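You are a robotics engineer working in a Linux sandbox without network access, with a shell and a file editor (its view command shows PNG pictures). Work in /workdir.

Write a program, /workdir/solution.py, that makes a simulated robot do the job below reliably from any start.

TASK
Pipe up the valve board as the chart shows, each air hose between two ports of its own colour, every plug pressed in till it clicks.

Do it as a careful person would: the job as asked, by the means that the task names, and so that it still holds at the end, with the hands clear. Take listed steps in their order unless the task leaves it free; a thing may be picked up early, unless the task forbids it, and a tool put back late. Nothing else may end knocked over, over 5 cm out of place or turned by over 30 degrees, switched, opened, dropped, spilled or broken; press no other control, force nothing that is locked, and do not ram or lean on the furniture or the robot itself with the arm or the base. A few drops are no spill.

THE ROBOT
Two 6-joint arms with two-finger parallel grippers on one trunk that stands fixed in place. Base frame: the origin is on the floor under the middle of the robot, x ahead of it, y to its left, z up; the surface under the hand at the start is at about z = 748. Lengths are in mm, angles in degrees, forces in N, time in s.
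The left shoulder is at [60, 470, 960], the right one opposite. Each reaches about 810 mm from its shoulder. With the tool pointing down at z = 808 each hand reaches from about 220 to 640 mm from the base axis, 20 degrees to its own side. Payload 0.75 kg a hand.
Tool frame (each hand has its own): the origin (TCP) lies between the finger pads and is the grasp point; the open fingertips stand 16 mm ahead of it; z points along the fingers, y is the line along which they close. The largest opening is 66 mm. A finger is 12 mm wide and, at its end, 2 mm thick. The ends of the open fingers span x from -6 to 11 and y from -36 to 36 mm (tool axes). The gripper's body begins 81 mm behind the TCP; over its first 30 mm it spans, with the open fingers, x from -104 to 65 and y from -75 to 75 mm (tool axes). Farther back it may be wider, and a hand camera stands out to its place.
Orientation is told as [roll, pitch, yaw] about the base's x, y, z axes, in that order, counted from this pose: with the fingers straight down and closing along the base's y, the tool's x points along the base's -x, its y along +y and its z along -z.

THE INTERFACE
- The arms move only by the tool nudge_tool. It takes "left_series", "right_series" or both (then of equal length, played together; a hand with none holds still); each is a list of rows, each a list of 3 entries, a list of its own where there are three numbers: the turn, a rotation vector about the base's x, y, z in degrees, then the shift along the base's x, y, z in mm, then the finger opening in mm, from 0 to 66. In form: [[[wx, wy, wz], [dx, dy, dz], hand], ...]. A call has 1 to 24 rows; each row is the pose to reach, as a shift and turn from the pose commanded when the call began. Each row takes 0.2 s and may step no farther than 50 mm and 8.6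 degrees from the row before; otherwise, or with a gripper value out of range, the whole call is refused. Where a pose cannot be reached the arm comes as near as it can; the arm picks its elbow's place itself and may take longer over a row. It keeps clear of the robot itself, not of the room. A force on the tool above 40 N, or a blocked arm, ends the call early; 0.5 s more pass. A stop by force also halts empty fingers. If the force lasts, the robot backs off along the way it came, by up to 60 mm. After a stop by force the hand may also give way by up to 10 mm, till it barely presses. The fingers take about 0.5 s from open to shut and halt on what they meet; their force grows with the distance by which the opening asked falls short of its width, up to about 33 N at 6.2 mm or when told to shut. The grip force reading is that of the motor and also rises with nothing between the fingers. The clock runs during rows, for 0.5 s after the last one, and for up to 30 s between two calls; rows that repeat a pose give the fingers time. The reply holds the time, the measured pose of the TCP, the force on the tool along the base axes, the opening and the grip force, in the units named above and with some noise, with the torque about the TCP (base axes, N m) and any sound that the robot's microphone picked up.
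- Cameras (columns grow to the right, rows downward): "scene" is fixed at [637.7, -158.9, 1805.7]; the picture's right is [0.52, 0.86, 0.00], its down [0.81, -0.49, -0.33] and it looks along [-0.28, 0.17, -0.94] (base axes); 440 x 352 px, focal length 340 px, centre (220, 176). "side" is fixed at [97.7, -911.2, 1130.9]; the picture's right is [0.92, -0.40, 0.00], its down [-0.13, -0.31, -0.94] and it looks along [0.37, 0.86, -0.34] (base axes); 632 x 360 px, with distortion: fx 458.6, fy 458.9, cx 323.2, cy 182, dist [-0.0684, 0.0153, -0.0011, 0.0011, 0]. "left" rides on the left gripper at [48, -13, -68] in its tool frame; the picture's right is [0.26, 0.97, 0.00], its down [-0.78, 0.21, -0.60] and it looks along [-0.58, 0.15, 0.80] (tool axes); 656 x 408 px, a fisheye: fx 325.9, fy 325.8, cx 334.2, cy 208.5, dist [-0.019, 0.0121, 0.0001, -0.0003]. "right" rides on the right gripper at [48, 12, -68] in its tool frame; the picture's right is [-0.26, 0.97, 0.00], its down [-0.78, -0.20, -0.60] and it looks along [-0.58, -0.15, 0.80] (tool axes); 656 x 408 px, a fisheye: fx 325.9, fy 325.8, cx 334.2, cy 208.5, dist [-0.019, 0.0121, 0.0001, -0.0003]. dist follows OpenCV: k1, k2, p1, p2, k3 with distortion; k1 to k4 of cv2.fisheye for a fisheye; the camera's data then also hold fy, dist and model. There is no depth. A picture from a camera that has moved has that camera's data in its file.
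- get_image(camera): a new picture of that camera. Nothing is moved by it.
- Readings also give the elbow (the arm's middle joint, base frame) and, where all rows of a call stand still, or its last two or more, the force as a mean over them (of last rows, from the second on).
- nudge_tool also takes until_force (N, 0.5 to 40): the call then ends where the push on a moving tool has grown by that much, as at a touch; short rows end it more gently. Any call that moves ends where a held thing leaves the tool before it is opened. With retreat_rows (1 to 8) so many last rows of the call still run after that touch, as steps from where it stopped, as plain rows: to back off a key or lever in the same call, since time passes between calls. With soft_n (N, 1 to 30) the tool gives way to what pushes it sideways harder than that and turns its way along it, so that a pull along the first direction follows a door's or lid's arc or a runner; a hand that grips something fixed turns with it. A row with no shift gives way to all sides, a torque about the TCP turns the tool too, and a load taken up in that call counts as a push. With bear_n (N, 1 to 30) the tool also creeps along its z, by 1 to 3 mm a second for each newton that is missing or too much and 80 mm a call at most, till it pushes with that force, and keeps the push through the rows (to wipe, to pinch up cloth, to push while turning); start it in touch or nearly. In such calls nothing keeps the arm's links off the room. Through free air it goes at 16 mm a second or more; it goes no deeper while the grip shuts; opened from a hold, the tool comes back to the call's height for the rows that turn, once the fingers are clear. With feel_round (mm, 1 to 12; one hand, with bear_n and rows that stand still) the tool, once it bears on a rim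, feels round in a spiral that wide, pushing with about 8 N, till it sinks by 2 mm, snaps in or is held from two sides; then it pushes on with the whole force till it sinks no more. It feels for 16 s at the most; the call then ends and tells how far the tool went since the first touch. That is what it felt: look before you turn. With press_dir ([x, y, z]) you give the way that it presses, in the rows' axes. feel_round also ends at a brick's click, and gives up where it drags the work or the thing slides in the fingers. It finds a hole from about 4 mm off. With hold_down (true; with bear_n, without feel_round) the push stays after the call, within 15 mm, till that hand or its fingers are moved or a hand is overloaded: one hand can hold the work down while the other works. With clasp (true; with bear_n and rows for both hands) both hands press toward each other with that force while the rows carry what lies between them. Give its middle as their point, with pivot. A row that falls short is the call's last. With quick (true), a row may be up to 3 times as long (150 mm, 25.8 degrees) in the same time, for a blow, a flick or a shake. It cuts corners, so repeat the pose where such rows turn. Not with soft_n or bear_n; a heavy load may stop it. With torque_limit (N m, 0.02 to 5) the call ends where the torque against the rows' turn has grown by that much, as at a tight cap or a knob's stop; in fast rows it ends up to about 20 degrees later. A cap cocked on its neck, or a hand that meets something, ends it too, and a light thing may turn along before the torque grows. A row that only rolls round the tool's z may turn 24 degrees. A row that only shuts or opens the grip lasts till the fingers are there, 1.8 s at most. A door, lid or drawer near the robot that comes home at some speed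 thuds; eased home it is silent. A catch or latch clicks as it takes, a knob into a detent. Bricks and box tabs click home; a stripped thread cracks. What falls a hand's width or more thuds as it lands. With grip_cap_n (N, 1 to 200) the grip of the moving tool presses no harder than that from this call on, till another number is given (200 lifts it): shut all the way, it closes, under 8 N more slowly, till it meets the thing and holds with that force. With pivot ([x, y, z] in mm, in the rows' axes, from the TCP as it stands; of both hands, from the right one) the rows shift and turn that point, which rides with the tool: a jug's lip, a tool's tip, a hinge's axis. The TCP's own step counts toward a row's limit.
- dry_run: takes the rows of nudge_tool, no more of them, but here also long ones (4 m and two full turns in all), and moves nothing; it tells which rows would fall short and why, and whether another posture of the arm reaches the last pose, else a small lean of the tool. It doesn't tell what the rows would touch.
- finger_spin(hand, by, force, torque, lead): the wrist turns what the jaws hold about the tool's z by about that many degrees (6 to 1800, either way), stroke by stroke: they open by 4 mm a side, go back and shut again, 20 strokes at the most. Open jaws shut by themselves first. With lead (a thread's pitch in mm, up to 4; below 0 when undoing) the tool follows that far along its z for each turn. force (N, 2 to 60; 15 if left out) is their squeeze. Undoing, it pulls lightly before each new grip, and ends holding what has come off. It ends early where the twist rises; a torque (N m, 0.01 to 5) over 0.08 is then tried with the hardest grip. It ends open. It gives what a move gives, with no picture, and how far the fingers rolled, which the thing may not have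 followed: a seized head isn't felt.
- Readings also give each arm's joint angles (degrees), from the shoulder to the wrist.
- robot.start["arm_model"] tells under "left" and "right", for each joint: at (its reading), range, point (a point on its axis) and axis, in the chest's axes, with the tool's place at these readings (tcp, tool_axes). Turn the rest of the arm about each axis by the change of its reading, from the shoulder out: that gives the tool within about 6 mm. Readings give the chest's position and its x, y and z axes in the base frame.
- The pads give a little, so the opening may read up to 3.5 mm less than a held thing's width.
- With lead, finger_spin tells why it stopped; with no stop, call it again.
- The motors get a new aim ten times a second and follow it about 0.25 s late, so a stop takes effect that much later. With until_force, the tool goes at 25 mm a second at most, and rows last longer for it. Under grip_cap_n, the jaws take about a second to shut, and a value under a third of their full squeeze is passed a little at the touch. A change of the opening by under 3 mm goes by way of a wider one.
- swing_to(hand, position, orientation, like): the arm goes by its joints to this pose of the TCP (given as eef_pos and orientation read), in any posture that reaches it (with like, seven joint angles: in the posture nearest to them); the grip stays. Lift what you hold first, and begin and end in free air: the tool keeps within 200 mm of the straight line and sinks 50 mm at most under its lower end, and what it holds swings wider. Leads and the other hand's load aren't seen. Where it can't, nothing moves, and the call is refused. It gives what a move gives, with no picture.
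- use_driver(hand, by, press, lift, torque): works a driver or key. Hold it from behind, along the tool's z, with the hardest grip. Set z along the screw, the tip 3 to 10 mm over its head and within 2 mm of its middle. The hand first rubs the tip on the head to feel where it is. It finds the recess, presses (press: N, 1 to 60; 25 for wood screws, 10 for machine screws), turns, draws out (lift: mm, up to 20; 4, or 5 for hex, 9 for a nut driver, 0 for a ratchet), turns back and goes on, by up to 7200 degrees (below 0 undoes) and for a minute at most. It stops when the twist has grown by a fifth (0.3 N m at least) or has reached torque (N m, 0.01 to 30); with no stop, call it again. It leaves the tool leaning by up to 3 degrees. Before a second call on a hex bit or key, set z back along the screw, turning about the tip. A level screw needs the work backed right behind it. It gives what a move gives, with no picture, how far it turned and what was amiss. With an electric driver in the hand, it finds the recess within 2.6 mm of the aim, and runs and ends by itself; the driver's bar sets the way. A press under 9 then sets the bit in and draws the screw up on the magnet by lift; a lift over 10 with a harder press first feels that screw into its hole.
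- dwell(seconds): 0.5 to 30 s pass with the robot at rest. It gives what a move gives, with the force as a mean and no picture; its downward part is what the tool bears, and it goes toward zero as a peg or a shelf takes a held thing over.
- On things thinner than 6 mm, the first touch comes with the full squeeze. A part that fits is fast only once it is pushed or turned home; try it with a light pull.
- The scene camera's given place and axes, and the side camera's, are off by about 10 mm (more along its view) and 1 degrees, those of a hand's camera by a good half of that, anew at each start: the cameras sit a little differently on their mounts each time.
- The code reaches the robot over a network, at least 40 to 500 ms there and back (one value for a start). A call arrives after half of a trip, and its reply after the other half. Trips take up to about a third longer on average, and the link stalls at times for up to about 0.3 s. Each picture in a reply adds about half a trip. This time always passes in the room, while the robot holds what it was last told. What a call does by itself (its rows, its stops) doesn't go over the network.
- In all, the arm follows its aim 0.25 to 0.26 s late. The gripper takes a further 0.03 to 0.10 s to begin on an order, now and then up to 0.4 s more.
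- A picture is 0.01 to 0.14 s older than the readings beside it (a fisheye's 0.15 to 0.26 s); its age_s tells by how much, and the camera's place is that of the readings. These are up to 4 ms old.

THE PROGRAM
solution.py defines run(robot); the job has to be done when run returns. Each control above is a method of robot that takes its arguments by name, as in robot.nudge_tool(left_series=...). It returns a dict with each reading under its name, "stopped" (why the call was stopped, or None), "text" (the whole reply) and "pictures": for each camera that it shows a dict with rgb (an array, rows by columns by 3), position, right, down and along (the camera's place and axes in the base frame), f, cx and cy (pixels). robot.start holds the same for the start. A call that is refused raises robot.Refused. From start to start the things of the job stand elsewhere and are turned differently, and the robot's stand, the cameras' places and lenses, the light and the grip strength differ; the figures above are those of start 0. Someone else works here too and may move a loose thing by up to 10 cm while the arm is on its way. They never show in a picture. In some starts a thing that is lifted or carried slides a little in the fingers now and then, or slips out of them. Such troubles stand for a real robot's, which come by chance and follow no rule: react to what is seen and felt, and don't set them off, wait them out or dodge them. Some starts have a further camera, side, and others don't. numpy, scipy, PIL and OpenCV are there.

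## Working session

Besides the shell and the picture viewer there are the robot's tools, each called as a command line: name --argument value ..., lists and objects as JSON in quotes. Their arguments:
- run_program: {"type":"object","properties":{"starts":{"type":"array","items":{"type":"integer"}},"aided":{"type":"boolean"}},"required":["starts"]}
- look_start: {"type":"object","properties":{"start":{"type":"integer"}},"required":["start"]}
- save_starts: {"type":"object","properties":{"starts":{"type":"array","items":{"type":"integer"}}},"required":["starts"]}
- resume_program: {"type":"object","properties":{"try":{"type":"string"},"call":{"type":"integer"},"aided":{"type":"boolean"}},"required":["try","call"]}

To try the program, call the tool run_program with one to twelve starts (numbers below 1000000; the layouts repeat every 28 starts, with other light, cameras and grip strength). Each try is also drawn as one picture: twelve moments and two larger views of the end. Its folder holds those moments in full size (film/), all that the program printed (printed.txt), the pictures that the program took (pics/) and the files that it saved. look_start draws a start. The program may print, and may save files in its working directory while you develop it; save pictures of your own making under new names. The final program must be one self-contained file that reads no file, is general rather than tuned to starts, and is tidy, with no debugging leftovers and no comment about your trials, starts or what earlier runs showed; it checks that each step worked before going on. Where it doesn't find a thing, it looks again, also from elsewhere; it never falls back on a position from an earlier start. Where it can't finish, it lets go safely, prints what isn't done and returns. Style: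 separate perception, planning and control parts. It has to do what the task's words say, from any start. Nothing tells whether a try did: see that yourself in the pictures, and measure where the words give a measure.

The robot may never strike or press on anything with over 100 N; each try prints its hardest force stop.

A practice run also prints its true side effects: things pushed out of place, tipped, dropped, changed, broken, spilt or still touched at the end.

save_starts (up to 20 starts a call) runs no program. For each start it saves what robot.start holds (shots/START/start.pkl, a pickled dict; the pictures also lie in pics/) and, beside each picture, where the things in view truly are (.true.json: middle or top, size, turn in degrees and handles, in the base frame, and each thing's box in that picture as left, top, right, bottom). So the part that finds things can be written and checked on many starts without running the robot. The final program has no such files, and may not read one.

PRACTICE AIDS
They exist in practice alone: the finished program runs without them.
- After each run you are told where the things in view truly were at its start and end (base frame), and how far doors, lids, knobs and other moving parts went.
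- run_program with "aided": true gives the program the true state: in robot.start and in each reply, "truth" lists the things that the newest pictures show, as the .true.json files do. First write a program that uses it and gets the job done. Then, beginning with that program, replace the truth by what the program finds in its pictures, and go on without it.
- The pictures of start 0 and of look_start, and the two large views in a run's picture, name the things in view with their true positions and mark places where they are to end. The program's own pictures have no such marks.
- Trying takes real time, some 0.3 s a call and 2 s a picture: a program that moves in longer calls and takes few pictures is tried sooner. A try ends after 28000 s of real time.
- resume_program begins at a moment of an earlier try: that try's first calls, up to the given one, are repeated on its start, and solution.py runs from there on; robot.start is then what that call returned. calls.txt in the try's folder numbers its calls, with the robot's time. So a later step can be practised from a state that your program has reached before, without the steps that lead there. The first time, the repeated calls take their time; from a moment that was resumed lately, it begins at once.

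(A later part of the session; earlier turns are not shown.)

```bash
cd /workdir && cat src/f_skills.py
```

```text
# ======================================================================================
# Control: the skills
# ======================================================================================

# Views of the board for the calibration, for the left hand: place over the board, azimuth, elevation, camera up.
TOUR = (((-90, 60, 170), -30, 80, False), ((-60, 70, 100), -60, 60, True), ((-80, 70, 100), -100, 55, True),
        ((-130, 40, 70), -90, 42, False), ((-150, 10, 70), -10, 42, False), ((-70, 60, 80), -25, 42, False))
# Where a plug's tip tries for the bore, ahead and aside of where that is seen.
PROBES = ((-1.7, 0), (-3.7, 0), (0.3, 0), (-2.7, 1.7), (-2.7, -1.7), (-0.7, 1.7), (-0.7, -1.7), (-5.5, 0), (2.2, 0))
# The presses on a plug that is in its bore: force, and how far the hand leans ahead and aside to free it.
PRESSES = ((11, 0, 0), (14, 0.5, 0), (17, 1, 0), (17, 4, 0), (17, 1, 3), (17, 1, -3), (17, -2, 0), (21, 2, 0))


def rest(*arms):
    travel({arm: resting_posture(arm.calibration, arm.side) for arm in arms})


def retire(arm):
    """Takes an empty hand to its rest from wherever it is, backing out first if it is among things."""
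    q = resting_posture(arm.calibration, arm.side)
    if np.abs(q - arm.q).max() > 5:
        if arm.room.clearance({arm.side: arm.q}, hoses=True) < 25 or arm.other.held is not None:
            withdraw(arm, -arm.pose[1][:, 2])
        arm.travel(q)


def locate_board(arm, first_views):
    """Finds the board in the hands' first pictures, or else from other places above the table."""
    def views():
        yield from first_views
        rest(arm.other)
        for x, y in ((400, 0), (400, 120), (400, -120), (480, 0), (320, 0)):
            arm.travel(within_reach(arm.calibration, arm.side, np.array([x, y, 1080.0]), tool_axes(20, 60, True)), hold=2)
            yield arm.look()

    for view in views():
        board = find_board(view)
        if board is not None:
            arm.calibration.set_board(board)
            for picture in first_views:
                arm.calibration.learn(picture, PORTS)
            return
    raise Trouble("the board isn't to be seen")


def calibrate(arm):
    calibration, out = arm.calibration, OUTWARD[arm.side]
    for (x, y, z), azimuth, elevation, camera_up in TOUR:
        q = within_reach(calibration, arm.side, calibration.from_board([x, out * y, z]), tool_axes(out * azimuth, elevation, camera_up))
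        if q is not None:
            arm.travel(q, hold=2)
            view = calibration.learn(arm.look(), PORTS)
            say(arm.side, 'ports', len(view.ports))  #DEV


def consult_chart(arm):
    """Looks at the chart from two sides at most; notes where it stands, and returns its links or None."""
    room, calibration, inward = arm.room, arm.calibration, -OUTWARD[arm.side]
    for azimuths in ((10, 25, -5), (35, 45, 20)):
        orientations = [tool_axes(inward * azimuth, elevation, False) for azimuth in azimuths for elevation in (72, 80, 64)]
        middle = calibration.from_board(on_chart(room.chart, (135, 70)))
        arm.travel(viewing_posture(room, arm.side, middle, 370, orientations, gaze=49), width=66, hold=2)
        view = arm.look()
        pose, share = find_chart(view, calibration)
        say('chart', pose, share, read_chart(view, calibration, pose))  #DEV
        if share > 0.4:
            room.chart = pose
            links = read_chart(view, calibration, pose)
            if links:
                return links
    return None


def survey(arm, thorough):
    """The plugs that lie on this arm's side of the board; a thorough search also takes in the board and the table's end."""
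    calibration, out = arm.calibration, OUTWARD[arm.side]
    orientations = [tool_axes(-out * azimuth, elevation, True) for azimuth in (10, 30, -10, 50) for elevation in (48, 60)]
    spots = [(-200, 430, 260)] + [(x, 300, 250) for x in (-230, -90, 50)]
    if thorough:
        spots = [(0, 480, 260)] + spots + [(x, 70, 340) for x in (10, -110, -230)]
    views = []
    for x, y, distance in spots:
        target = calibration.from_board([x, out * y, -PORT_HEIGHT])
        with contextlib.suppress(Unreachable):
            arm.travel(viewing_posture(arm.room, arm.side, target, distance, orientations, gaze=49), width=66, hold=1)
            views.append(arm.look())

    def beside_board(points):
        x, y, _ = calibration.to_board(points).T
        return (out * y > 185) | (thorough & (x < -255))

    plugs = lying_plugs(views, calibration.table_z, beside_board)
    if plugs:
        corner = calibration.from_board([-400, out * 420, 0])[:2] - [0, 280]
        judge_plugs(plugs, table_maps(views, ground_grid(corner, corner + [680, 560], calibration.table_z + 5, 1)), corner)
    if thorough:
        plugs += [plug for plug in stray_plugs(views, calibration, arm.room.seated)
                  if all(np.linalg.norm(plug.centre - other.centre) > 25 for other in plugs)]
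    for p in plugs: say('  lying', p.colour, p.centre, round(azimuth_of(p.axis)), 'score %.2f' % p.score, p.room, round(p.covered, 2))  #DEV
    return plugs


def inspect(arm, ports):
    """Those of these ports in which this hand's camera sees a plug stand, from up to four sides."""
    calibration, inward, plugged = arm.calibration, -OUTWARD[arm.side], set()
    for azimuth in (75, 35, 0, 105):
        doubtful = [port for port in ports if port not in plugged and inward * PORT_PLACE[port][1] < 50]
        if doubtful:
            target = np.mean([calibration.port(port) for port in doubtful], axis=0)
            orientations = [tool_axes(inward * (azimuth + turn), elevation, False) for turn in (0, -15, 15) for elevation in (85, 95)]
            with contextlib.suppress(Unreachable):
                arm.travel(viewing_posture(arm.room, arm.side, target, 330, orientations, gaze=45), width=66, hold=2)
                view = arm.look()
                plugged |= {port for port in ports if port not in plugged and seated_score(view, calibration, port) > 0.15}
    return plugged


def sight(view, plug, mm=1.0, degrees=1.0):
    """A plug's pose after one more picture, also if it has moved a little."""
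    seen = track_plug(view, plug.blurred(mm, degrees))
    if seen.score < 0.3:
        nearby = find_plugs(view, plug.colour, lambda points: np.linalg.norm(points - plug.centre, axis=1) < 35)
        seen = max([seen] + [fit_plug(view, plug.blurred(8, 8), other) for other in nearby[:2]], key=lambda found: found.score)
    say('  sight', seen.centre, seen.axis, 'moved', seen.centre - plug.centre, 'score %.2f' % seen.score, 'truth', truth_near(seen))  #DEV
    if seen.score < 0.2:
        raise Trouble(f"the {plug.colour} plug isn't where it was")
    return seen


def reach(arm, p, R, width=None, step=8.0, tolerance=0.8):
    """Goes straight to a pose, and once more if the tool came to rest off it."""
    arm.line(p, R, width, step)
    miss = p - arm.pose[0]
    if np.linalg.norm(miss) > tolerance:
        arm.line(p + 0.5 * miss, R, step=step)
    say('  reach miss', miss, p - arm.pose[0])  #DEV


def refit_hold(arm, view):
    """Updates where the held plug lies between the fingers."""
    seen = held_plug(view, arm.held)
    say('  hold', seen.centre, np.degrees(np.arctan2(seen.axis[:2], seen.axis[2])), 'tip', seen.tip, 'score %.2f' % seen.score, 'w', arm.opening)  #DEV
    if seen.score > 0.15:
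        arm.held = seen


def close_on(arm, plug, by_tip):
    """Shuts the fingers and notes what they hold."""
    arm.grip(0, rows=4)
    say('  closed', arm.opening, arm.reply[arm.side + '_finger_force'])  #DEV
    if not (2 < arm.opening < 8 if by_tip else 9 < arm.opening < 16):
        arm.grip(30)
        raise Trouble(f"the {arm.side} hand missed the {plug.colour} hose")
    held = plug.within(*arm.pose)
    arm.held, arm.by_tip = Plug(plug.colour, held.centre * [1, 0, 1], held.axis * [1, 0, 1]), by_tip
    if not by_tip:
        refit_hold(arm, arm.look())


def pick(arm, plug, by_tip=False):
    """Grips a lying plug by its barrel or by its tip."""
    room, width = arm.room, float(np.clip(9 + 2 * plug.room, 19, 26))
    for _ in range(3):
        grasps = lying_grasps(room, arm.side, plug, by_tip)
        if not grasps:
            raise Trouble(f"the {arm.side} hand can't get at the {plug.colour} plug")
        _, approach, slant = grasps[0]
        R = grasp_axes(plug.axis, approach, slant)
        arm.travel(arm.posture(grip_spot(plug, by_tip) - R @ GRIP_POINT - STANDOFF * approach, R), width=44, hold=2)
        before, plug = plug, sight(arm.look(), plug, (4, 4, 0.5), (4, 4, 1))
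        if np.linalg.norm(plug.centre - before.centre) < 6 and angle_between(plug.axis, before.axis) < 10:
            break
    approach = square_to(plug.axis, approach)
    R = grasp_axes(plug.axis, approach, slant)
    p = grip_spot(plug, by_tip) - R @ GRIP_POINT + 2 * approach
    p = p - approach * max(0, 1 - room.gaps(placed(hand_spheres(arm.side, width)[:FINGER_SPHERES], p, R)).min())
    reach(arm, p - 15 * approach, R, width, tolerance=1.5)
    before = arm.force  #DEV
    arm.line(p, R, step=4)
    say('  at plug', plug.within(*arm.pose).centre, 'F', before, arm.force)  #DEV
    if arm.force[2] > 14:
        arm.send([arm.pushing(*arm.pose, -2 * UP, GRIP_POINT)] * 2)
    close_on(arm, plug, by_tip)


def lift(arm):
    """Peels a hose off where it lies, its plug's tip up, so that whatever lies on it slides off."""
    calibration, (p, R) = arm.calibration, arm.pose
    arm.line(p + 30 * UP)
    way = unit((R @ arm.held.axis) * [1, 1, 0])
    q = tip_up_posture(calibration, arm.side, arm.held, np.r_[p[:2], calibration.table_z + 455] - 130 * way, azimuth_of(way))
    arm.travel(raised(calibration, arm.side, arm.q, 300) if q is None else q, speed=0.7)


def lift_end(arm):
    """Raises the loose end of a hose that is seated in a port."""
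    (p, R), port = arm.pose, arm.calibration.port(arm.room.anchor)
    arm.line(p + 30 * UP)
    arm.travel(within_reach(arm.calibration, arm.side, port + 0.6 * (p - port) * [1, 1, 0] + 215 * UP, R), speed=0.5)


def own_place(arm):
    """A place on a hand's own side from which a hose hangs clear of the table."""
    return np.array([380, arm.calibration.from_board([0, OUTWARD[arm.side] * 330, 0])[1], 1280])


def dangle(arm):
    """Holds a hose up on the hand's own side; returns about where its free plug hangs."""
    q, hanging = dangling_posture(arm.calibration, arm.side, arm.held, own_place(arm), -OUTWARD[arm.side] * 45)
    arm.travel(q, speed=0.7)
    return hanging


def hangs_clear(arm):
    """Has the other hand look whether a lifted hose hangs with no loop in it and no other hose on it."""
    watcher, expected = arm.other, dangle(arm)
    orientations = [tool_axes(OUTWARD[arm.side] * azimuth, elevation, False) for elevation in (12, 22) for azimuth in (70, 55, 85)]
    watcher.travel(viewing_posture(arm.room, watcher.side, expected + 50 * UP, 300, orientations, gaze=22), width=66, hold=2)
    view, held = watcher.look(), arm.held.moved(*arm.pose)
    plugs = hanging_plugs(view, held, expected)
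    for p in plugs: say('  dangling', p.centre, 'score %.2f' % p.score, 'rel', p.centre - arm.pose[0], 'camera', view.p)  #DEV
    return not (snared(view, held, expected) or (plugs and plugs[0].centre[2] > arm.pose[0][2] - 135))


def unloop(arm):
    """Turns a held plug's tip up and back, so that a loop in its hose falls out."""
    arm.travel(tip_up_posture(arm.calibration, arm.side, arm.held, own_place(arm), -OUTWARD[arm.side] * 90), hold=4)
    dangle(arm)


def lay_down(arm, origin=None):
    """Lays a hose that one hand holds on the table: where the tool picked it up, or else beside the board."""
    calibration, out = arm.calibration, OUTWARD[arm.side]
    if origin is None or out * calibration.to_board(origin[0])[1] < 195:
        R = grasp_axes(heading(-out * 90), -UP, slant_of(arm.held))
        origin = calibration.from_board([-110, out * 250, 8 - PORT_HEIGHT]) - R @ GRIP_POINT, R
    p, R = origin
    way = unit((R @ arm.held.axis) * [1, 1, 0])
    dangle(arm)
    for back, height in ((170, 380), (120, 200), (0, 40)):
        arm.travel(within_reach(calibration, arm.side, p - back * way + height * UP, R), speed=0.6)
    arm.line(arm.pose[0] - 34 * UP, R, step=8)
    withdraw(arm, UP)


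def level_orientations(azimuths):
    return [tool_axes(azimuth, 90 - SLANT, False) for azimuth in azimuths]


def find_hanging(arm, expected):
    """Looks for the free plug of the hose that the other hand holds up, from up to three sides."""
    held, inward = arm.other.held.moved(*arm.other.pose), -OUTWARD[arm.side]
    for azimuths, gaze in (((60, 45, 75), 18), ((25, 40, 10), 28), ((90, 75, 105), 8)):
        arm.travel(viewing_posture(arm.room, arm.side, expected, 260, level_orientations(inward * np.array(azimuths)), gaze), width=66, hold=2)
        view = arm.look()
        plugs = hanging_plugs(view, held, expected)
        for p in plugs: say('  hanging', p.centre, p.axis, 'score %.2f' % p.score, 'rel', p.centre - arm.other.pose[0], 'truth', truth_near(p))  #DEV
        if plugs and plugs[0].centre[2] > arm.other.pose[0][2] - 85:
            break
        if plugs:
            axis = 0.22 * unit((held.centre - plugs[0].centre) * [1, 1, 0]) - UP
            return fit_plug(view, Plug(held.colour, plugs[0].centre, axis).blurred(20, 8), plugs[0])
    raise Trouble(f"the {held.colour} hose doesn't hang free")


def present(arm):
    """Holds a hose up so that its free plug hangs clear of the standing hoses; returns that plug as the other hand sees it."""
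    q, expected = presenting_posture(arm.calibration, arm.side, arm.held)
    arm.travel(q, speed=0.6)
    plug = find_hanging(arm.other, expected)
    low = expected[2] - plug.centre[2]
    if low > 35:
        arm.travel(presenting_posture(arm.calibration, arm.side, arm.held, arm.pose[0][2] + low)[0], speed=0.6)
        plug = find_hanging(arm.other, expected)
    return plug


def still(arm, plug):
    """Watches a hanging plug till it has stopped swinging."""
    for _ in range(8):
        before, plug = plug, sight(arm.look(), plug, 3, 2)
        if np.linalg.norm(plug.centre - before.centre) < 1.0:
            return plug
        arm.call("dwell", seconds=1.3)
    return plug


def take(arm, plug, by_tip, toward):
    """Grips a plug that is in the air by its barrel or by its tip, coming about that way."""
    def aim():
        way = square_to(plug.axis, approach)
        R = grasp_axes(plug.axis, way, SLANT)
        return grip_spot(plug, by_tip) - R @ GRIP_POINT + 4 * way, R, way

    grasps = plan_grasps(arm.room, arm.side, grip_spot(plug, by_tip), plug.axis, 44, toward=toward)
    if not grasps:
        raise Trouble(f"the {arm.side} hand can't get at the plug")
    approach = grasps[0][1]
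    say('  grasp', azimuth_of(approach), grasps[0][0], 'toward', azimuth_of(toward))  #DEV
    p, R, way = aim()
    arm.travel(arm.posture(p - STANDOFF * way, R), width=50, hold=2)
    plug = sight(arm.look(), plug)
    first = plug.centre
    for _ in range(3):
        p, R, way = aim()
        reach(arm, p, R, 36, tolerance=1.5)
        arm.grip(36, rows=1)
        plug = sight(arm.look(), plug, 2 + 3 * np.abs(way), 2)
        miss = aim()[0] - arm.pose[0]
        if np.linalg.norm(plug.centre - first) > 22:
            raise Trouble(f"the {arm.side} hand pushes the hose away")
        if np.linalg.norm(miss) < 3.5 and abs(miss @ plug.axis) < 2:
            break
    close_on(arm, plug, by_tip)


def hand_over(arm, by_tip):
    """Has the other hand take the free end of the hose that this one holds."""
    taker, plug = arm.other, present(arm)
    across = unit(np.cross(UP, plug.centre - arm.pose[0]))
    toward = across * np.sign(across @ (plug.centre - taker.kinematics.pivots[1]))
    sideways = level_orientations(azimuth_of(toward) + np.array([45, -45, 30, -30, 0]))
    taker.travel(viewing_posture(arm.room, taker.side, plug.centre, 170, sideways), hold=2)
    take(taker, still(taker, sight(taker.look(), plug, 3, 3)), by_tip, toward)


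def let_hang(arm):
    """Lets go of one end of a hose that both hands hold, at the place where it will hang."""
    keeper, azimuth = arm.other, -OUTWARD[arm.side] * 50
    spread(arm.room.arms.values())
    q, hanging = presenting_posture(arm.calibration, keeper.side, keeper.held)
    R = upright(arm.held, azimuth)
    travel({keeper: q, arm: arm.posture(hanging - R @ arm.held.centre, R)}, speed=0.6)
    withdraw(arm, -heading(azimuth))


def pass_on(arm, port):
    """Has the other hand take over the free end of a hose that is seated in a port."""
    q, toward = offering_posture(arm.room, arm.side, port)
    say('  offer', q is not None and where(arm, q))  #DEV
    arm.travel(q, speed=0.6)
    snap(arm.robot)  #DEV
    take(arm.other, arm.held.moved(*arm.pose).blurred(3, 4), not arm.by_tip, toward)
    snap(arm.robot)  #DEV
    withdraw(arm, -unit(arm.pose[1][:, 2] * [1, 1, 0]))


def spread(arms):
    """Takes two hands that hold one hose apart, facing each other."""
    travel({arm: arm.posture(np.array([385, OUTWARD[arm.side] * 125, 1080.0]), tool_axes(-OUTWARD[arm.side] * 85, 52, False))
            for arm in arms}, speed=0.6)


def withdraw(arm, backward):
    """Opens the fingers and takes them away from what they held."""
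    arm.held = None
    arm.grip(RELEASE_WIDTH)
    p, R = arm.pose
    arm.line(p + 24 * backward + 4 * UP, R, step=8)
    try:
        arm.line(p + 24 * backward - 60 * R[:, 2] + 15 * UP, R, step=20)
    except Unreachable:
        arm.travel(raised(arm.calibration, arm.side, arm.q, 50))


def hover(arm, port, azimuth):
    """Brings the held plug over a port and looks; returns where the port's mouth is for this arm."""
    calibration, before = arm.calibration, arm.held
    R = upright(arm.held, azimuth)
    arm.line(calibration.port(port) + 14 * UP - R @ arm.held.tip, R, step=8, hold=2)
    view = calibration.learn(arm.look(), [name for name in PORTS if name not in arm.room.seated])
    refit_hold(arm, view)
    p, R = arm.pose
    mouth = p + R @ view.tool[1].T @ (calibration.port(port) - view.tool[0])
    say('  hover', port, azimuth, 'ports', view.ports, 'local', mouth - calibration.port(port), 'q', arm.q)  #DEV
    if angle_between(arm.held.axis, before.axis) > 8:
        raise Trouble(f"the plug has turned in the {arm.side} hand")
    return mouth


def tip_of(arm):
    return arm.held.moved(*arm.pose).tip


def push(arm, spot, R, force, rows=2):
    """Pushes the held plug down with a force, its tip over a spot; returns how deep the tip is."""
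    tip = np.r_[spot[:2], tip_of(arm)[2] - 1]
    arm.send([arm.pushing(tip - R @ arm.held.tip, R, -force * UP, arm.held.tip)] * rows)
    say('  push', force, 'tip', tip_of(arm) - spot, 'F', arm.reply[arm.side + '_contact_force'], 'w', arm.opening, arm.room.sounds[-1:])  #DEV
    return spot[2] - tip_of(arm)[2]


def enter(arm, mouth, azimuth, clicked):
    """Finds the port's bore with the plug's tip; returns the spot at which it went in, or None."""
    R, ahead, aside = upright(arm.held, azimuth), heading(azimuth), heading(azimuth + 90)
    for a, b in PROBES:
        spot = mouth + a * ahead + b * aside
        if tip_of(arm)[2] < mouth[2] + 3:
            arm.line(arm.pose[0] + (mouth[2] + 5 - tip_of(arm)[2]) * UP, R, step=4)
        reach(arm, spot + 3 * UP - R @ arm.held.tip, R, step=4, tolerance=0.5)
        arm.line(spot - 2 * UP - R @ arm.held.tip, R, step=2)
        say('  try %.1f %.1f' % (a, b), 'tip', tip_of(arm) - spot)  #DEV
        if tip_of(arm)[2] > mouth[2] + 5 or np.linalg.norm((tip_of(arm) - spot)[:2]) > 4:
            return None  # Something is in the hand's way.
        push(arm, spot, R, 4)
        depth = push(arm, spot, R, 7)
        if depth > 9 and not clicked():
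            return None  # It has slid down beside the port.
        if depth > 4 or (depth > 2 and push(arm, spot, R, 10) > 4):
            return spot
    return None


def press_home(arm, spot, azimuth, clicked):
    """Presses the plug harder and harder, rocking it, till it clicks; then eases off."""
    R, ahead, aside = upright(arm.held, azimuth), heading(azimuth), heading(azimuth + 90)
    for force, a, b in PRESSES:
        if push(arm, spot + a * ahead + b * aside, R, force) > SEATED_DEPTH + 3 or clicked():
            break
    if clicked():
        push(arm, spot + ahead, R, force + 2, rows=1)
    push(arm, spot, R, 4, rows=1)


def seat(arm, port, azimuth):
    """Presses the held plug into a port till it clicks, and lets go."""
    sounds = arm.room.sounds
    earlier = len(sounds)

    def clicked():
        return sounds[earlier:][-1:] == ["snap"]

    try:
        spot = enter(arm, hover(arm, port, azimuth), azimuth, clicked)
        if spot is not None:
            press_home(arm, spot, azimuth, clicked)
        if not clicked():
            raise Trouble(f"the plug didn't click into {port}")
    except Trouble:
        if not clicked():
            arm.line(arm.pose[0] + 35 * UP, step=5)
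            raise
    arm.room.seated.add(port)
    withdraw(arm, -heading(azimuth))
```

```bash
cd /workdir && grep -n -B14 -A8 "out of reach" /tmp/fk/x_start11/log.txt | cut -c1-220 | head -70; grep -n "def snared" -A32 src/c_plugs.py; cat tmp/sn2.py; cat src/x_dev.py
```

```text
609-[446 704s]   sight [ 405.05   64.95 1035.  ] [-0.15  0.15 -0.98] moved [0. 0. 0.] score 0.60 truth None
610-[446 704s]   grasp 76.1981019855577 2.9369614630210155 toward 44.983543266201565
611-[447 706s]    TEXT ['heard: snap']
612-[448 706s]   sight [ 405.05   64.95 1035.  ] [-0.15  0.15 -0.98] moved [0. 0. 0.] score 0.60 truth None
613-[449 708s]    TEXT ['heard: snap']
614-[450 709s]    TEXT ['heard: snap']
615-[450 709s]   reach miss [-0.62 -0.65 -2.19] [0.11 0.13 0.76]
616-[451 709s]    TEXT ['heard: snap']
617-[452 709s]   sight [ 405.05   64.95 1035.  ] [-0.15  0.15 -0.98] moved [0. 0. 0.] score 0.60 truth None
618-[453 711s]    TEXT ['heard: snap']
619-[453 711s]   closed 12.7 0.1
620-[454 711s]   hold [3.06 0.   7.69] [55.06  0.  ] tip [26.02  0.   23.73] score 0.60 w 12.7
621-[455 716s]    TEXT ['heard: snap']
622-[456 718s]    TEXT ['heard: snap']
623:[456 718s] TROUBLE a pose is out of reach
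624-[459 719s]    TEXT ['heard: snap']
625-[459 719s] SEAT left 1A [-80, -70]
626-[459 719s]   entry [np.float64(0.0), np.float64(-0.7), np.float64(-1.3), np.float64(-2.0), np.float64(-2.7)]
627-[459 719s]   goal left [-31. 177.  66.] az -70 el 25 q [  28.   44.   86.   95.   36. -125.]
628-[459 719s]   goal right [-186.  -39.  150.] az 35 el 55 q [ 48.   8. 110. -17.  27.  24.]
629-[460 726s]    TEXT ['heard: snap']
630-[461 729s]    TEXT ['heard: snap']
631-[462 729s]   hold [-1.09  0.   15.67] [64.87  0.  ] tip [24.26  0.   27.56] score 0.60 w 12.7
272:def snared(camera, held, expected):
273-    """Whether a hose of another colour hangs on a held one; above the horizon nothing else has such colours."""
274-    across, z = np.meshgrid(np.arange(-160, 160), np.arange(camera.p[2], held.centre[2] + 90))
275-    points = (held.centre + expected) * [0.5, 0.5, 0] + across[..., None] * unit(np.cross(UP, expected - camera.p)) + z[..., None] * UP
276-    shares = {colour: camera.sample(colour_maps(camera, colour)[1], points) for colour in COLOURS}
277-    own = shares.pop(held.colour)
278-    count = np.sum((np.max(list(shares.values()), axis=0) > np.maximum(own + 0.05, 0.25)) & unhidden(camera, points))
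279-    say('  snared', count)  #DEV
280-    return count > 150
281-
282-
283-def seated_score(camera, calibration, port):
284-    """How clearly a picture shows a plug that stands all the way down in a port."""
285-    expected = Plug(PORT_COLOUR[port], calibration.port(port) + COLLAR_END * UP, -UP)
286-    if not unhidden(camera, expected.centre[None])[0]:
287-        return 0.0
288-    seen = track_plug(camera, expected.blurred((1, 1, 4), 3))
289-    say('  seated', port, (seen.centre - expected.centre).round(1), round(seen.score, 2))  #DEV
290-    return seen.score * (np.linalg.norm(seen.centre - expected.centre) < 4)
291-
292-
293-def table_maps(cameras, grid):
294-    """For each hose colour, where it lies on the table; each spot is taken from the nearest view that shows it."""
295-    nearness = np.array([unhidden(camera, grid) / np.linalg.norm(grid - camera.p, axis=-1) for camera in cameras])
296-    best = np.argmax(nearness, axis=0)
297-    return {colour: (np.choose(best, [camera.sample(colourness(camera, colour), grid) for camera in cameras]) > 0.45)
298-            & (nearness.max(axis=0) > 0) for colour in COLOURS}
299-
300-
301-def map_values(image, spots):
302-    cells = np.clip(np.round(spots).astype(int), 0, np.array(image.shape) - 1)
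303-    return image[cells[..., 0], cells[..., 1]]
304-
exec(open('/workdir/tmp/lg.py').read())
ims=[]
for run,n,d,col,c,tcp in pickle.load(open('tmp/hangs.pkl','rb')):
    if (run,n) in (('011_start25',174),('011_start20',290),('011_start20',148),('011_start3',83)):
        v=unpack(d); im=v.rgb[...,::-1].copy(); cv2.putText(im,f'{run} {n}',(5,20),0,0.6,(0,0,255),2); ims.append(im)
        print(run,n,[(k,p.centre.round(),round(p.score,2)) for k in COLOURS for p in find_plugs(v,k,lambda P:(np.linalg.norm(P[:,:2]-c[:2],axis=1)<220)&(P[:,2]>870))])
cv2.imwrite('tmp/o.png',np.vstack([np.hstack(ims[:2]),np.hstack(ims[2:])]))


# ---- development only ----
import pickle, time, traceback, os
np.set_printoptions(precision=2,suppress=True,linewidth=220)
SPY=None
def say(*a):
    if SPY: print('[%d %.0fs]'%(SPY.n,SPY.t),*a,file=SPY.f,flush=True)
def snap(robot):
    robot.get_image(camera='scene')
    if 'side' in robot.start['pictures']: robot.get_image(camera='side')
def where(arm,q):
    p,R=arm.calibration.tool(arm.side,q); return '%s az %.0f el %.0f q %s'%(arm.calibration.to_board(p).round(),azimuth_of(R[:,2]),-np.degrees(np.arcsin(R[2,2])),q.round())
def truth_near(p):
    if not SPY or not SPY.truth: return None
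    t=SPY.truth; t=t['things'] if isinstance(t,dict) else t
    t=[x for x in t if x['name']==p.colour+' hose plug']
    if not t: return None
    x=min(t,key=lambda x:np.linalg.norm(x['centre']-p.centre)); return (x['centre']-p.centre-9*p.axis).round(1).tolist(),x.get('tilt')
class Spy:
    def __init__(s,robot,replay=None):
        s.r=robot; s.start=robot.start; s.Refused=robot.Refused; s.n=0; s.f=open('log.txt','w'); s.truth=robot.start.get('truth'); s.t=0; s.out=open('log.pkl','wb'); s.old=[]
        if replay:
            f=open(f'/workdir/runs/{replay[0]}/log.pkl','rb'); s.start=pickle.load(f); s.old=[pickle.load(f) for _ in range(replay[1])]
        pickle.dump(s.start,s.out)
    def __getattr__(s,name):
        def call(**kw):
            if s.n<len(s.old):
                n0,kw0,r=s.old[s.n]; assert n0==name,(s.n,n0,name); pickle.dump((name,kw0,r),s.out)
                r=dict(r,pictures={k:dict(p,rgb=cv2.imdecode(p['rgb'],1)) for k,p in r.get('pictures',{}).items()})
            else:
                r=getattr(s.r,name)(**kw)
                pickle.dump((name,kw,dict(r,pictures={k:dict(p,rgb=cv2.imencode('.png',p['rgb'])[1]) for k,p in r.get('pictures',{}).items()})),s.out)
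            s.out.flush(); s.n+=1; s.t=r.get('time_s',s.t)
            if r.get('truth'): s.truth=r['truth']
            if 'text' in r and name!='get_image':
                extra=[l for l in r['text'].split('\n') if l and not l.startswith(('left','right','chest','time_s','stops so far'))]
                if extra: say('   TEXT',extra)
            return r
        return call
def state(job):
    os.makedirs('state',exist_ok=True)
    pickle.dump(dict(x=job.calibration.x,cov=job.calibration.cov,seated=job.room.seated,link=job.link,hands=job.hands,arches=job.room.arches,chart=job.room.chart,links=job.links,arms={k:{n:(v.__dict__ if isinstance(v,Plug) else v) for n,v in a.__dict__.items() if n in('command','width','held','by_tip')} for k,a in job.arms.items()}),open('state/%d.pkl'%SPY.n,'wb'))
main=run
def run(robot):
    global SPY
    SPY=robot=Spy(robot,globals().get('REPLAY'))
    try: main(robot)
    except Exception: say(traceback.format_exc())
    say('END cpu %.0f'%time.process_time())
```

```bash
cd /workdir && cat tmp/sn.py; cat tmp/lg.py; cat src/c_plugs.py
```

```text
exec(open('/workdir/tmp/lg.py').read())
import re
cache='tmp/hangs.pkl'
if not os.path.exists(cache):
    out=[]
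    for run in sorted(glob.glob('runs/01[12]_start*')):
        run=os.path.basename(run); txt=open(f'runs/{run}/log.txt').read()
        M={}
        for n,c,rel in re.findall(r'\[(\d+) \d+s\]\s+hanging \[(.*?)\].*?rel \[(.*?)\]',txt): M.setdefault(int(n),(np.array(c.split(),float),np.array(rel.split(),float)))
        if not M: continue
        start,log=load(run)
        for n,(c,rel) in M.items():
            C=cal(run,start,n); v=getview(C,log,n); 
            col=max(COLOURS,key=lambda k:float(v.sample(colourness(v,k),c[None])[0])); d=dict(v.__dict__); d['cache']={}; d['truth']=None; png=cv2.imencode('.png',d.pop('rgb'))[1]
            out.append((run,n,dict(d=d,png=png),col,c,c-rel))
    pickle.dump(out,open(cache,'wb'))
R=[]
for run,n,d,col,c,tcp in pickle.load(open(cache,'rb')):
    v=unpack(d)
    way=unit(np.cross(UP,tcp-v.p)); s,z=np.meshgrid(np.arange(-200,200,1.),np.arange(max(v.p[2]+10,tcp[2]-220),tcp[2]+90))
    P=np.r_[(tcp+c)[:2]/2,0]+s[...,None]*way+z[...,None]*UP
    m={k:(v.sample(colourness(v,k),P)>0.5)&unhidden(v,P) for k in COLOURS}
    own=cv2.dilate(m[col].astype(np.uint8),np.ones((9,9)))>0
    best=0;tot=0
    for k in COLOURS:
        if k!=col:
            N,L,S,_=cv2.connectedComponentsWithStats(m[k].astype(np.uint8)); tot+=m[k].sum()
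            best=max(best,sum(S[i,4] for i in np.unique(L[own]) if i))
    R.append((best,tot,run[2:],n,col,round(v.p[2]),round((c-tcp)[2])))
for r in sorted(R,key=lambda r:-r[1])[:14]: print(r)
print(len(R))
exec(open('/workdir/tmp/dv.py').read())
def load(run):
    f=open(f'/workdir/runs/{run}/log.pkl','rb'); start=pickle.load(f); log=[None]
    while True:
        try: log.append(pickle.load(f))
        except EOFError: break
    return start,log
def cal(run,start,n=10**6):
    ns=sorted(int(os.path.basename(f)[:-4]) for f in glob.glob(f'/workdir/runs/{run}/state/*.pkl')); k=max([m for m in ns if m<=n] or ns[:1])
    st=pickle.load(open(f'/workdir/runs/{run}/state/{k}.pkl','rb'))
    C=Calibration(start,{k:Kinematics(start,k) for k in SIDES}); C.x=st['x']; C.cov=st['cov']; return C
def getview(C,log,n):
    _,kw,r=log[n]; c=kw['camera']; last=next(x[2] for x in log[n:0:-1] if x[0]!='get_image')
    p=dict(r['pictures'][c]); p['rgb']=cv2.imdecode(p['rgb'],1)
    if c not in SIDES: return p['rgb']
    v=C.view(c,p,C.kinematics[c].measured(last)); v.width=last[c+'_width']; v.truth=r.get('truth'); return v
def poses(run,a,b,side):
    start,log=load(run); C=cal(run,start,a)
    for n in range(a,b+1):
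        name,kw,r=log[n]
        if name=='get_image': continue
        q=C.kinematics[side].measured(r); p,R=C.tool(side,q)
        print(n,name,[(k[0],len(v)) for k,v in kw.items() if 'series' in k],p,'az %.0f el %.0f'%(azimuth_of(R[:,2]),-np.degrees(np.arcsin(R[2,2]))),q.round(1),r[side+'_contact_force'],r[side+'_width'])


# ======================================================================================
# Perception: plugs and hoses
# ======================================================================================

# Places along a plug's axis, from the middle of its coloured barrel toward its tip.
TIP_END, COLLAR_END, BARREL_END, FERRULE_END = 28.0, 16.0, 10.0, -15.5
BARREL_RADIUS, TIP_RADIUS, HOSE_RADIUS = 7.0, 3.0, 3.0
HOSE_LENGTH = 390.0
SEATED_DEPTH = TIP_END - COLLAR_END
PLUG_STAND = COLLAR_END - FERRULE_END  # how far a seated plug stands over its port
BLENDS = {"red": (1, -0.5, -0.5), "yellow": (0.5, 0.5, -1), "blue": (-0.5, -0.5, 1), "grey": (0.5, 0.1, 0.4)}

# Spots on and beside a plug: group, place along the axis, place across it, the plug's radius there.
PLUG_SPOTS = np.array(
    [(0, s, t, 7) for s in (-7, -2.5, 2.5, 7) for t in (-5, -2, 2, 5)]
    + [(1, s, t, 0) for s in (-7, 0, 7) for t in (-9.5, 9.5)]
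    + [(2, 13, t, 7) for t in (-4, 0, 4)] + [(2, s, 0, 3) for s in (20, 25)]
    + [(3, -13, t, 4) for t in (-1.5, 1.5)]
    + [(4, s, 0, 3) for s in (-19, -23, -27)]
    + [(5, s, t, 0) for s in (-19, -25) for t in (-6, 6)], float)


class Plug:
    """A plug's estimated pose: its barrel's middle, the direction of its tip, and their covariance."""

    def __init__(self, colour, centre, axis, cov=None, score=0.0):
        self.colour, self.centre, self.axis, self.score = colour, np.array(centre, float), unit(axis), score
        self.cov = np.zeros((6, 6)) if cov is None else cov
        self.room, self.covered = 7.0, 0.0  # the free width beside a lying plug; how much of its hose is under others

    @property
    def tip(self):
        return self.centre + TIP_END * self.axis

    def blurred(self, mm, degrees):
        spread = np.r_[np.broadcast_to(mm, 3), np.radians(np.broadcast_to(degrees, 3))]
        return Plug(self.colour, self.centre, self.axis, self.cov + np.diag(spread ** 2), self.score)

    def moved(self, p, R):
        """This plug, given in a frame that has this place and these axes, in the outer frame."""
        both = np.kron(np.eye(2), R)
        return Plug(self.colour, p + R @ self.centre, R @ self.axis, both @ self.cov @ both.T, self.score)

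    def within(self, p, R):
        return self.moved(-R.T @ p, R.T)


def unhidden(camera, points):
    """Which points the picture shows, past the hand's own wedge-shaped fingers."""
    p, R = camera.tool
    eye, rays = (camera.p - p) @ R, (points - camera.p) @ R
    shown = camera.shows(camera.project(points), 2)
    for sign in (1, -1):
        faces = np.array([(0, 0, 1), (0, 0, -1), (-1, 0, 0.1), (1, 0, 0.235), (0, -sign, 0), (0, sign, 0.33)])
        limits = np.array([16, 60, 3.6, 11.8, -camera.width / 2 - 1, camera.width / 2 + 8.3])
        slopes = rays @ faces.T + 1e-9
        crossings = (limits - faces @ eye) / slopes
        shown &= np.where(slopes < 0, crossings, 0).max(axis=-1) > np.where(slopes > 0, crossings, 1).min(axis=-1)
    return shown


def colourness(camera, colour):
    """1 where a pixel clearly has the hose's colour, 0 where it clearly hasn't."""
    if (colour, "sure") not in camera.cache:
        camera.cache[colour, "sure"] = np.clip((colour_maps(camera, colour)[1] - 0.13) / 0.22, 0, 1)
    return camera.cache[colour, "sure"]


def view_frame(camera, centre, axis):
    """The directions square to a plug's axis that lie across the view, and toward the camera."""
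    across = unit(np.cross(axis, centre - camera.p))
    return across, np.cross(axis, across)


def plug_scores(camera, colour, centres, axes, shaded=False):
    """How well the picture's colours agree with plugs in these poses, at most 1; a shaded barrel may look black."""
    group, s, t, radius = PLUG_SPOTS.T
    across, toward = view_frame(camera, centres, axes)
    local = np.array([s, t, np.sqrt(np.maximum(radius ** 2 - t ** 2, 0))]).T
    points = centres[:, None] + local @ np.stack([axes, across, toward], axis=1)
    values, seen = camera.sample(colourness(camera, colour), points), unhidden(camera, points)
    if shaded:
        black = np.clip((45.0 - camera.sample(camera.rgb, points).max(axis=-1)) / 15, 0, 1)
        values = np.maximum(values, black * (group == 0) * (np.abs(t) < 3))
    members = (group[:, None] == np.arange(6)) / np.bincount(group.astype(int))
    weight, unseen = seen @ members, np.array([0, 0.15, 0.15, 0.15, 0.6, 0.15])
    barrel, beside, steel, ferrule, hose, by_tip = (((values * seen) @ members + 0.05 * unseen) / (weight + 0.05)).T
    shape = (1 - beside) * (1 - steel) * (1 - 0.4 * ferrule) * (0.5 + 0.5 * hose * (1 - by_tip))
    return barrel ** 2 * shape * np.minimum(weight[:, 0] / 0.6, 1)


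def plug_edges(camera, centre, axis):
    """Points on a plug's visible edges, the directions out across them, and which are edges of its colour."""
    across, toward = view_frame(camera, centre, axis)
    height, ahead = (camera.p - centre) @ toward, (camera.p - centre) @ axis
    rows = []

    def sides(radius, places, coloured):
        lean = radius / max(height, 2 * radius)
        rows.extend((s, k * radius * np.sqrt(1 - lean ** 2), radius * lean, 0, k, coloured) for s in places for k in (-1, 1))

    def ring(s, radius, near, out, places, coloured):
        rows.extend((s, t, (1 if near else -1) * np.sqrt(radius ** 2 - t ** 2), out, 0, coloured) for t in places)

    sides(BARREL_RADIUS - 0.18, np.linspace(-8, 8.5, 10), 1)
    ring(BARREL_END, BARREL_RADIUS, True, 1, np.linspace(-5.5, 5.5, 9), 1)
    ring(0.3 - BARREL_END, BARREL_RADIUS - 0.4, ahead > -BARREL_END, -1, (-5.4, -4.6, 4.6, 5.4), 1)
    if ahead < 0.5 * height:
        ring(FERRULE_END, HOSE_RADIUS + 0.3, True, 1, (-1.5, 0, 1.5), 1)
    sides(BARREL_RADIUS - 0.2, (12, 14), 0)
    ring(COLLAR_END - 0.3, BARREL_RADIUS - 0.2, ahead < COLLAR_END, 1, (-5.4, -4.4, 4.4, 5.4), 0)
    if ahead > -0.8 * height:
        sides(TIP_RADIUS - 0.1, (20, 22.5, 25), 0)
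        ring(TIP_END - 0.9, TIP_RADIUS - 0.8, ahead < TIP_END, 1, (-1.2, 0, 1.2), 0)
    rows, frame = np.array(rows, float), np.array([axis, across, toward])
    return centre + rows[:, :3] @ frame, rows[:, 3:5] @ frame[:2], rows[:, 5] > 0


def contrast_edges(rgb, pixels, normals, reach):
    """How far along each normal the picture changes most steeply, and by how much."""
    found = [falling_edges(image, pixels, normals, reach) for image in (rgb, -rgb)]
    first = found[0][1] * np.exp(-0.5 * (found[0][0] / reach) ** 2) > found[1][1] * np.exp(-0.5 * (found[1][0] / reach) ** 2)
    return np.where(first, found[0], found[1])


def fit_plug(camera, prior, first=None, reaches=(3.0, 2.0, 1.2, 0.8, 0.7), shaded=False):
    """Updates a plug's pose on its edges in a picture; first is where to begin, if not at the prior."""
    first = first or prior
    x0, x = np.r_[prior.centre, prior.axis], np.r_[first.centre, first.axis]
    knowledge = np.linalg.inv(prior.cov)
    share, tint, grey = colour_maps(camera, prior.colour)[1], blend(camera, prior.colour), blend(camera, "grey")
    for reach in reaches:
        points, out, coloured = plug_edges(camera, x[:3], x[3:])
        pixels = camera.project(points)
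        scale = camera.f[0] / np.linalg.norm(x[:3] - camera.p)
        normals = unit(camera.project(points + out) - pixels)
        span = float(np.clip(np.round(reach * scale), 2, 12))
        off, fall = np.where(coloured, falling_edges(tint if reach < 1 else 200 * share, pixels, normals, span),
                             contrast_edges(grey, pixels, normals, span))
        seen = unhidden(camera, points)
        usual = np.where(coloured, max(np.percentile(fall[coloured], 50), 4), 16)
        strength = np.clip(fall / usual, 0, 1) ** 2 * seen * np.where(coloured, 1, 0.5 * (reach < 1.5))
        arms, normals3 = points - x[:3], np.stack([np.sum((camera.project(points + 0.1 * e) - pixels) * normals, axis=1) * 10
                                                   for e in np.eye(3)], axis=1)
        # A change of the axis turns the plug about its barrel's middle.
        jacobian = np.c_[normals3, np.cross(np.cross(arms, normals3), x[3:])]
        step, sigma = np.zeros(6), 0.45 + 0.05 * scale
        for gate in (span, 2 * sigma, 1.5 * sigma):
            weight = strength / sigma ** 2 / (1 + ((off - jacobian @ step) / gate) ** 2) ** 2
            information = knowledge + jacobian.T @ (jacobian * weight[:, None])
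            step = np.linalg.solve(information, jacobian.T @ (weight * off) + knowledge @ (x0 - x))
        x = np.r_[x[:3] + step[:3], unit(x[3:] + step[3:])]
    agrees = np.minimum(strength * 4, 1) * (np.abs(off - jacobian @ step) < 2 * sigma)
    rim = agrees[coloured].sum() / max(seen[coloured].sum(), 16)
    steel = (agrees[~coloured].sum() + 1) / (seen[~coloured].sum() + 2)
    score = plug_scores(camera, prior.colour, x[None, :3], x[None, 3:], shaded)[0] * rim * (0.6 + 0.4 * steel)
    return Plug(prior.colour, x[:3], x[3:], np.linalg.inv(information), score)


def track_plug(camera, prior):
    """Updates a plug's pose on a picture in which it may lie some millimetres from where it is expected."""
    across, _ = view_frame(camera, prior.centre, prior.axis)
    ray = unit(prior.centre - camera.p)
    steps = np.array(list(itertools.product(np.arange(-8, 8.1, 2), np.arange(-8, 8.1, 2), (-10, 0, 10))))
    centres = prior.centre + steps[:, :2] @ [across, np.cross(ray, across)]
    axes = unit(prior.axis + np.outer(np.radians(steps[:, 2]), across))
    best = np.argmax(plug_scores(camera, prior.colour, centres, axes) - 0.003 * np.abs(steps).sum(axis=1))
    return fit_plug(camera, prior, Plug(prior.colour, centres[best], axes[best]))


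def held_plug(camera, held):
    """Where a plug lies between the fingers, in the tool's frame; it may have slid or turned since it was last seen."""
    closing = np.array([0.0, 1.0, 0.0])
    centre, axis = held.centre * [1, 0, 1], unit(held.axis * [1, 0, 1])
    square = np.cross(closing, axis)
    steps = np.array(list(itertools.product(np.arange(-9, 9.1, 1.5), (-6, -3, 0, 3, 6), (-1, 0, 1))))
    centres = centre + steps @ [axis, square, closing]
    p, R = camera.tool

    def fitted(turn, doubt):
        prior = Plug(held.colour, centre, axis).blurred((4, 0.7, 4), (0.1, 1.5, 0.1))
        prior.cov[3:, 3:] += np.radians(doubt) ** 2 * np.outer(square, square)
        turned = R @ rot(turn * closing) @ axis
        scores = plug_scores(camera, held.colour, p + centres @ R.T, np.tile(turned, (len(steps), 1)), shaded=True)
        first = Plug(held.colour, p + R @ centres[np.argmax(scores - 0.004 * np.abs(steps) @ [1, 2, 3])], turned)
        return fit_plug(camera, prior.moved(p, R), first, (2.0, 1.2, 0.8, 0.7, 0.7), shaded=True).within(p, R)

    steady, turned = fitted(0, 2), max((fitted(turn, 12) for turn in range(-36, 37, 12)), key=lambda plug: plug.score)
    return turned if turned.score > max(steady.score + 0.08, 0.3) and angle_between(turned.axis, axis) > 8 else steady


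def blend(camera, name):
    """A linear blend of a picture's channels, in which blur doesn't shift an edge."""
    if (name, "blend") not in camera.cache:
        camera.cache[name, "blend"] = cv2.GaussianBlur(camera.rgb.astype(np.float32) @ np.float32(BLENDS[name]), (0, 0), 0.6)
    return camera.cache[name, "blend"]


def find_plugs(camera, colour, allowed):
    """The plugs of this colour in a picture, the clearest first; allowed tells which places are of interest."""
    mask = cv2.morphologyEx((colourness(camera, colour) > 0.5).astype(np.uint8), cv2.MORPH_CLOSE, np.ones((3, 3)))
    thickness = cv2.GaussianBlur(cv2.distanceTransform(mask, cv2.DIST_L2, 5), (0, 0), 1.0)
    rows, columns = np.nonzero((thickness == cv2.dilate(thickness, np.ones((7, 7)))) & (thickness > 2.8))
    turn, tilt, shift, size = np.array(list(itertools.product(
        np.radians(np.arange(0, 360, 15)), np.radians([-40, 0, 40]), (-3, 0, 3), (0.72, 0.86, 1)))).T
    guesses = []
    for row, column in zip(rows, columns):
        ray, distance = camera.ray([column, row]), BARREL_RADIUS * camera.f[0] / (thickness[row, column] + 0.3)
        if not allowed(camera.p + np.outer((0.72, 0.86, 1, 1.1), ray) * distance).any():
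            continue
        u = unit(np.cross(ray, camera.R[:, 1]))
        axes = (np.outer(np.cos(turn), u) + np.outer(np.sin(turn), np.cross(ray, u))) * np.cos(tilt)[:, None] + np.outer(np.sin(tilt), ray)
        centres = camera.p + np.outer(size * distance, ray) + shift[:, None] * axes
        scores = plug_scores(camera, colour, centres, axes)
        best = np.argmax(scores)
        guesses.append(Plug(colour, centres[best], axes[best], score=scores[best]))
    plugs = []
    for guess in sorted(guesses, key=lambda plug: -plug.score)[:12]:
        if guess.score > 0.3:
            plug = fit_plug(camera, guess.blurred(0.2 * np.linalg.norm(guess.centre - camera.p), 25))
            if plug.score > 0.3 and allowed(plug.centre[None])[0]:
                plugs.append(plug)
    plugs.sort(key=lambda plug: -plug.score)
    return [plug for i, plug in enumerate(plugs) if all(
        np.linalg.norm(np.cross(other.centre - camera.p, unit(plug.centre - camera.p))) > 9 for other in plugs[:i])]


def side_by_side(plugs, reach=12.0):
    """The plugs, without the poorer sightings of one and the same."""
    plugs = sorted(plugs, key=lambda plug: -plug.score)
    return [plug for i, plug in enumerate(plugs) if all(np.linalg.norm(other.centre - plug.centre) > reach for other in plugs[:i])]


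def lying_plugs(cameras, table_z, allowed):
    """The plugs that lie on the table or on other hoses, from some views."""
    found = []
    for camera, colour in itertools.product(cameras, COLOURS):
        def low(points):
            rays = unit(points - camera.p)
            return (np.abs(points[:, 2] - table_z - 10) < 45) & allowed(camera.p + rays * (table_z + 8 - camera.p[2]) / rays[:, 2:])

        for plug in find_plugs(camera, colour, low):
            level = Plug(colour, camera.at_height(camera.project(plug.centre), table_z + 8), plug.axis * [1, 1, 0])
            found.append(fit_plug(camera, level.blurred((6, 6, 3), (15, 15, 6))))
    return side_by_side([plug for plug in found if plug.score > 0.25])


def stray_plugs(cameras, calibration, seated):
    """The plugs that lie on the board or hang over it."""
    fixed = np.array([calibration.port(port) + (COLLAR_END if port in seated else -2) * UP for port in PORTS])

    def over_board(points):
        x, y, z = calibration.to_board(points).T
        return (x > -275) & (x < 90) & (np.abs(y) < 215) & (z > -75) & (z < 200)

    return side_by_side([plug for camera, colour in itertools.product(cameras, COLOURS)
                         for plug in find_plugs(camera, colour, over_board)
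                         if np.linalg.norm(np.cross(fixed - camera.p, unit(plug.centre - camera.p)), axis=1).min() > 7], 25)


def hanging_plugs(camera, held, expected):
    """The plugs that could be the free end of a hose that hangs from a held plug."""
    def near(points):
        return ((np.linalg.norm(points[:, :2] - expected[:2], axis=1) < 190) & (np.abs(points[:, 2] - expected[2]) < 140)
                & (np.linalg.norm(points - held.centre, axis=1) > 60))

    return find_plugs(camera, held.colour, near)


def snared(camera, held, expected):
    """Whether a hose of another colour hangs on a held one; above the horizon nothing else has such colours."""
    across, z = np.meshgrid(np.arange(-160, 160), np.arange(camera.p[2], held.centre[2] + 90))
    points = (held.centre + expected) * [0.5, 0.5, 0] + across[..., None] * unit(np.cross(UP, expected - camera.p)) + z[..., None] * UP
    shares = {colour: camera.sample(colour_maps(camera, colour)[1], points) for colour in COLOURS}
    own = shares.pop(held.colour)
    count = np.sum((np.max(list(shares.values()), axis=0) > np.maximum(own + 0.05, 0.25)) & unhidden(camera, points))
    say('  snared', count)  #DEV
    return count > 150


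def seated_score(camera, calibration, port):
    """How clearly a picture shows a plug that stands all the way down in a port."""
    expected = Plug(PORT_COLOUR[port], calibration.port(port) + COLLAR_END * UP, -UP)
    if not unhidden(camera, expected.centre[None])[0]:
        return 0.0
    seen = track_plug(camera, expected.blurred((1, 1, 4), 3))
    say('  seated', port, (seen.centre - expected.centre).round(1), round(seen.score, 2))  #DEV
    return seen.score * (np.linalg.norm(seen.centre - expected.centre) < 4)


def table_maps(cameras, grid):
    """For each hose colour, where it lies on the table; each spot is taken from the nearest view that shows it."""
    nearness = np.array([unhidden(camera, grid) / np.linalg.norm(grid - camera.p, axis=-1) for camera in cameras])
    best = np.argmax(nearness, axis=0)
    return {colour: (np.choose(best, [camera.sample(colourness(camera, colour), grid) for camera in cameras]) > 0.45)
            & (nearness.max(axis=0) > 0) for colour in COLOURS}


def map_values(image, spots):
    cells = np.clip(np.round(spots).astype(int), 0, np.array(image.shape) - 1)
    return image[cells[..., 0], cells[..., 1]]


def covered_share(plug, maps, corner):
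    """Follows a plug's hose over the table; returns the share of it that is left where it first goes under another."""
    own = cv2.GaussianBlur(maps[plug.colour].astype(np.float32), (0, 0), 1.5)
    others = np.any([seen for colour, seen in maps.items() if colour != plug.colour], axis=0)
    hose = np.maximum(own, 0.85 * cv2.dilate(others.astype(np.uint8), np.ones((3, 3))))
    spot, angle = (plug.centre - 18 * plug.axis)[:2] - corner, np.radians(azimuth_of(-plug.axis))
    bends = np.radians(np.arange(-4, 4.1, 0.5))[:, None]  # for each mm
    for length in np.arange(0, HOSE_LENGTH - 30, 3):
        angles = angle + bends * np.minimum(np.arange(1, 23), 12)
        arcs = spot + np.cumsum(np.stack([np.cos(angles), np.sin(angles)], axis=-1), axis=1)
        scores = map_values(hose, arcs).mean(axis=1) - 4 * np.abs(bends[:, 0])
        best = np.argmax(scores)
        if scores[best] < 0.25:
            break
        spot, angle = arcs[best, 2], angles[best, 2]
        TRACE.append(spot)  #DEV
        if np.any(map_values(others, arcs[best, :3]) & (map_values(own, arcs[best, :3]) < 0.3)):
            return 1 - length / HOSE_LENGTH
    return 0.0


def judge_plugs(plugs, maps, corner):
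    """Notes for each lying plug the room beside it, and how much of its hose lies under others."""
    taken = np.any(list(maps.values()), axis=0)
    along, offsets = np.arange(-12, 11)[:, None, None], np.arange(9.5, 24)
    for plug in plugs:
        line, across = plug.centre[:2] - corner + along * plug.axis[:2], unit(np.cross(UP, plug.axis))[:2]
        blocked = sum(map_values(taken, line + sign * offsets[:, None] * across).sum(axis=0) > 2 for sign in (1, -1))
        plug.room = offsets[np.argmax(blocked > 0)] - BARREL_RADIUS if blocked.any() else 17.0
        plug.covered = covered_share(plug, maps, corner)
TRACE=[]  #DEV


# ======================================================================================
# Perception: the chart
# ======================================================================================

# The chart leans back.  Its pose is the middle of its foot and its turn, in the board's axes.
CHART_LEAN, CHART_WIDTH, CHART_HEIGHT = 60.0, 424.0, 262.0
# It shows each port as a dot: how far up its slope, and how far to the left.
CHART_DOTS = {name: np.array([217 + 0.83 * x, 70 + 0.72 * y]) for name, (x, y, _) in PORTS.items()}
VALVE_PORTS = [name for name, (x, _, _) in PORTS.items() if x == 0]


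def on_chart(pose, spots):
    """Spots of the chart as points in the board's axes."""
    slope = rot([0, -CHART_LEAN, 0])[:, :2]
    return np.array([pose[0], pose[1], -PORT_HEIGHT]) + np.asarray(spots, float) @ (rot(pose[2] * UP) @ slope).T


def find_chart(camera, calibration):
    """The pose of the chart at which its dots agree best with a picture, and the share of them that do."""
    maps = {colour: cv2.GaussianBlur(colourness(camera, colour), (0, 0), 2.0) for colour in COLOURS}
    best = (0.0, np.array([150.0, 0, 0]))
    for reach, step in (((110, 220, 30), (5, 5, 3)), ((8, 8, 4), (1, 1, 0.5))):
        xs, ys, turns = (np.arange(-r, r + 0.1, s) + middle for r, s, middle in zip(reach, step, best[1]))
        shifts = np.stack(np.meshgrid(xs, ys, [0.0], indexing="ij"), axis=-1)[:, :, 0]
        for turn in turns:
            dots = on_chart((0, 0, turn), list(CHART_DOTS.values()))
            scores = np.mean([camera.sample(maps[PORT_COLOUR[name]], calibration.from_board(shifts + dot))
                              for name, dot in zip(CHART_DOTS, dots)], axis=0)
            cell = np.unravel_index(np.argmax(scores), scores.shape)
            if scores[cell] > best[0]:
                best = scores[cell], np.r_[shifts[cell][:2], turn]
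    return best[1], best[0]


def read_chart(camera, calibration, pose):
    """The pairs of ports that the chart's lines join; None unless a line is seen from every port."""
    def drawn(a, b):
        way = CHART_DOTS[b] - CHART_DOTS[a]
        spots = (CHART_DOTS[a] + np.linspace(0.1, 0.9, 40)[:, None, None] * way
                 + np.arange(-6, 6.1)[:, None] * unit([-way[1], way[0]]))
        tint = camera.sample(colour_maps(camera, PORT_COLOUR[a])[1], calibration.from_board(on_chart(pose, spots)))
        beside = np.maximum(tint[:, :2].min(axis=1), tint[:, -2:].min(axis=1))
        return np.mean(tint[:, 4:9].max(axis=1) > beside + 0.04)

    others = [name for name in PORTS if name not in VALVE_PORTS]
    shares = np.array([[drawn(a, b) if PORT_COLOUR[a] == PORT_COLOUR[b] else -1 for b in others] for a in VALVE_PORTS])
    rows, columns = linear_sum_assignment(shares, maximize=True)
    return [(VALVE_PORTS[a], others[b]) for a, b in zip(rows, columns)] if shares[rows, columns].min() > 0.72 else None
```

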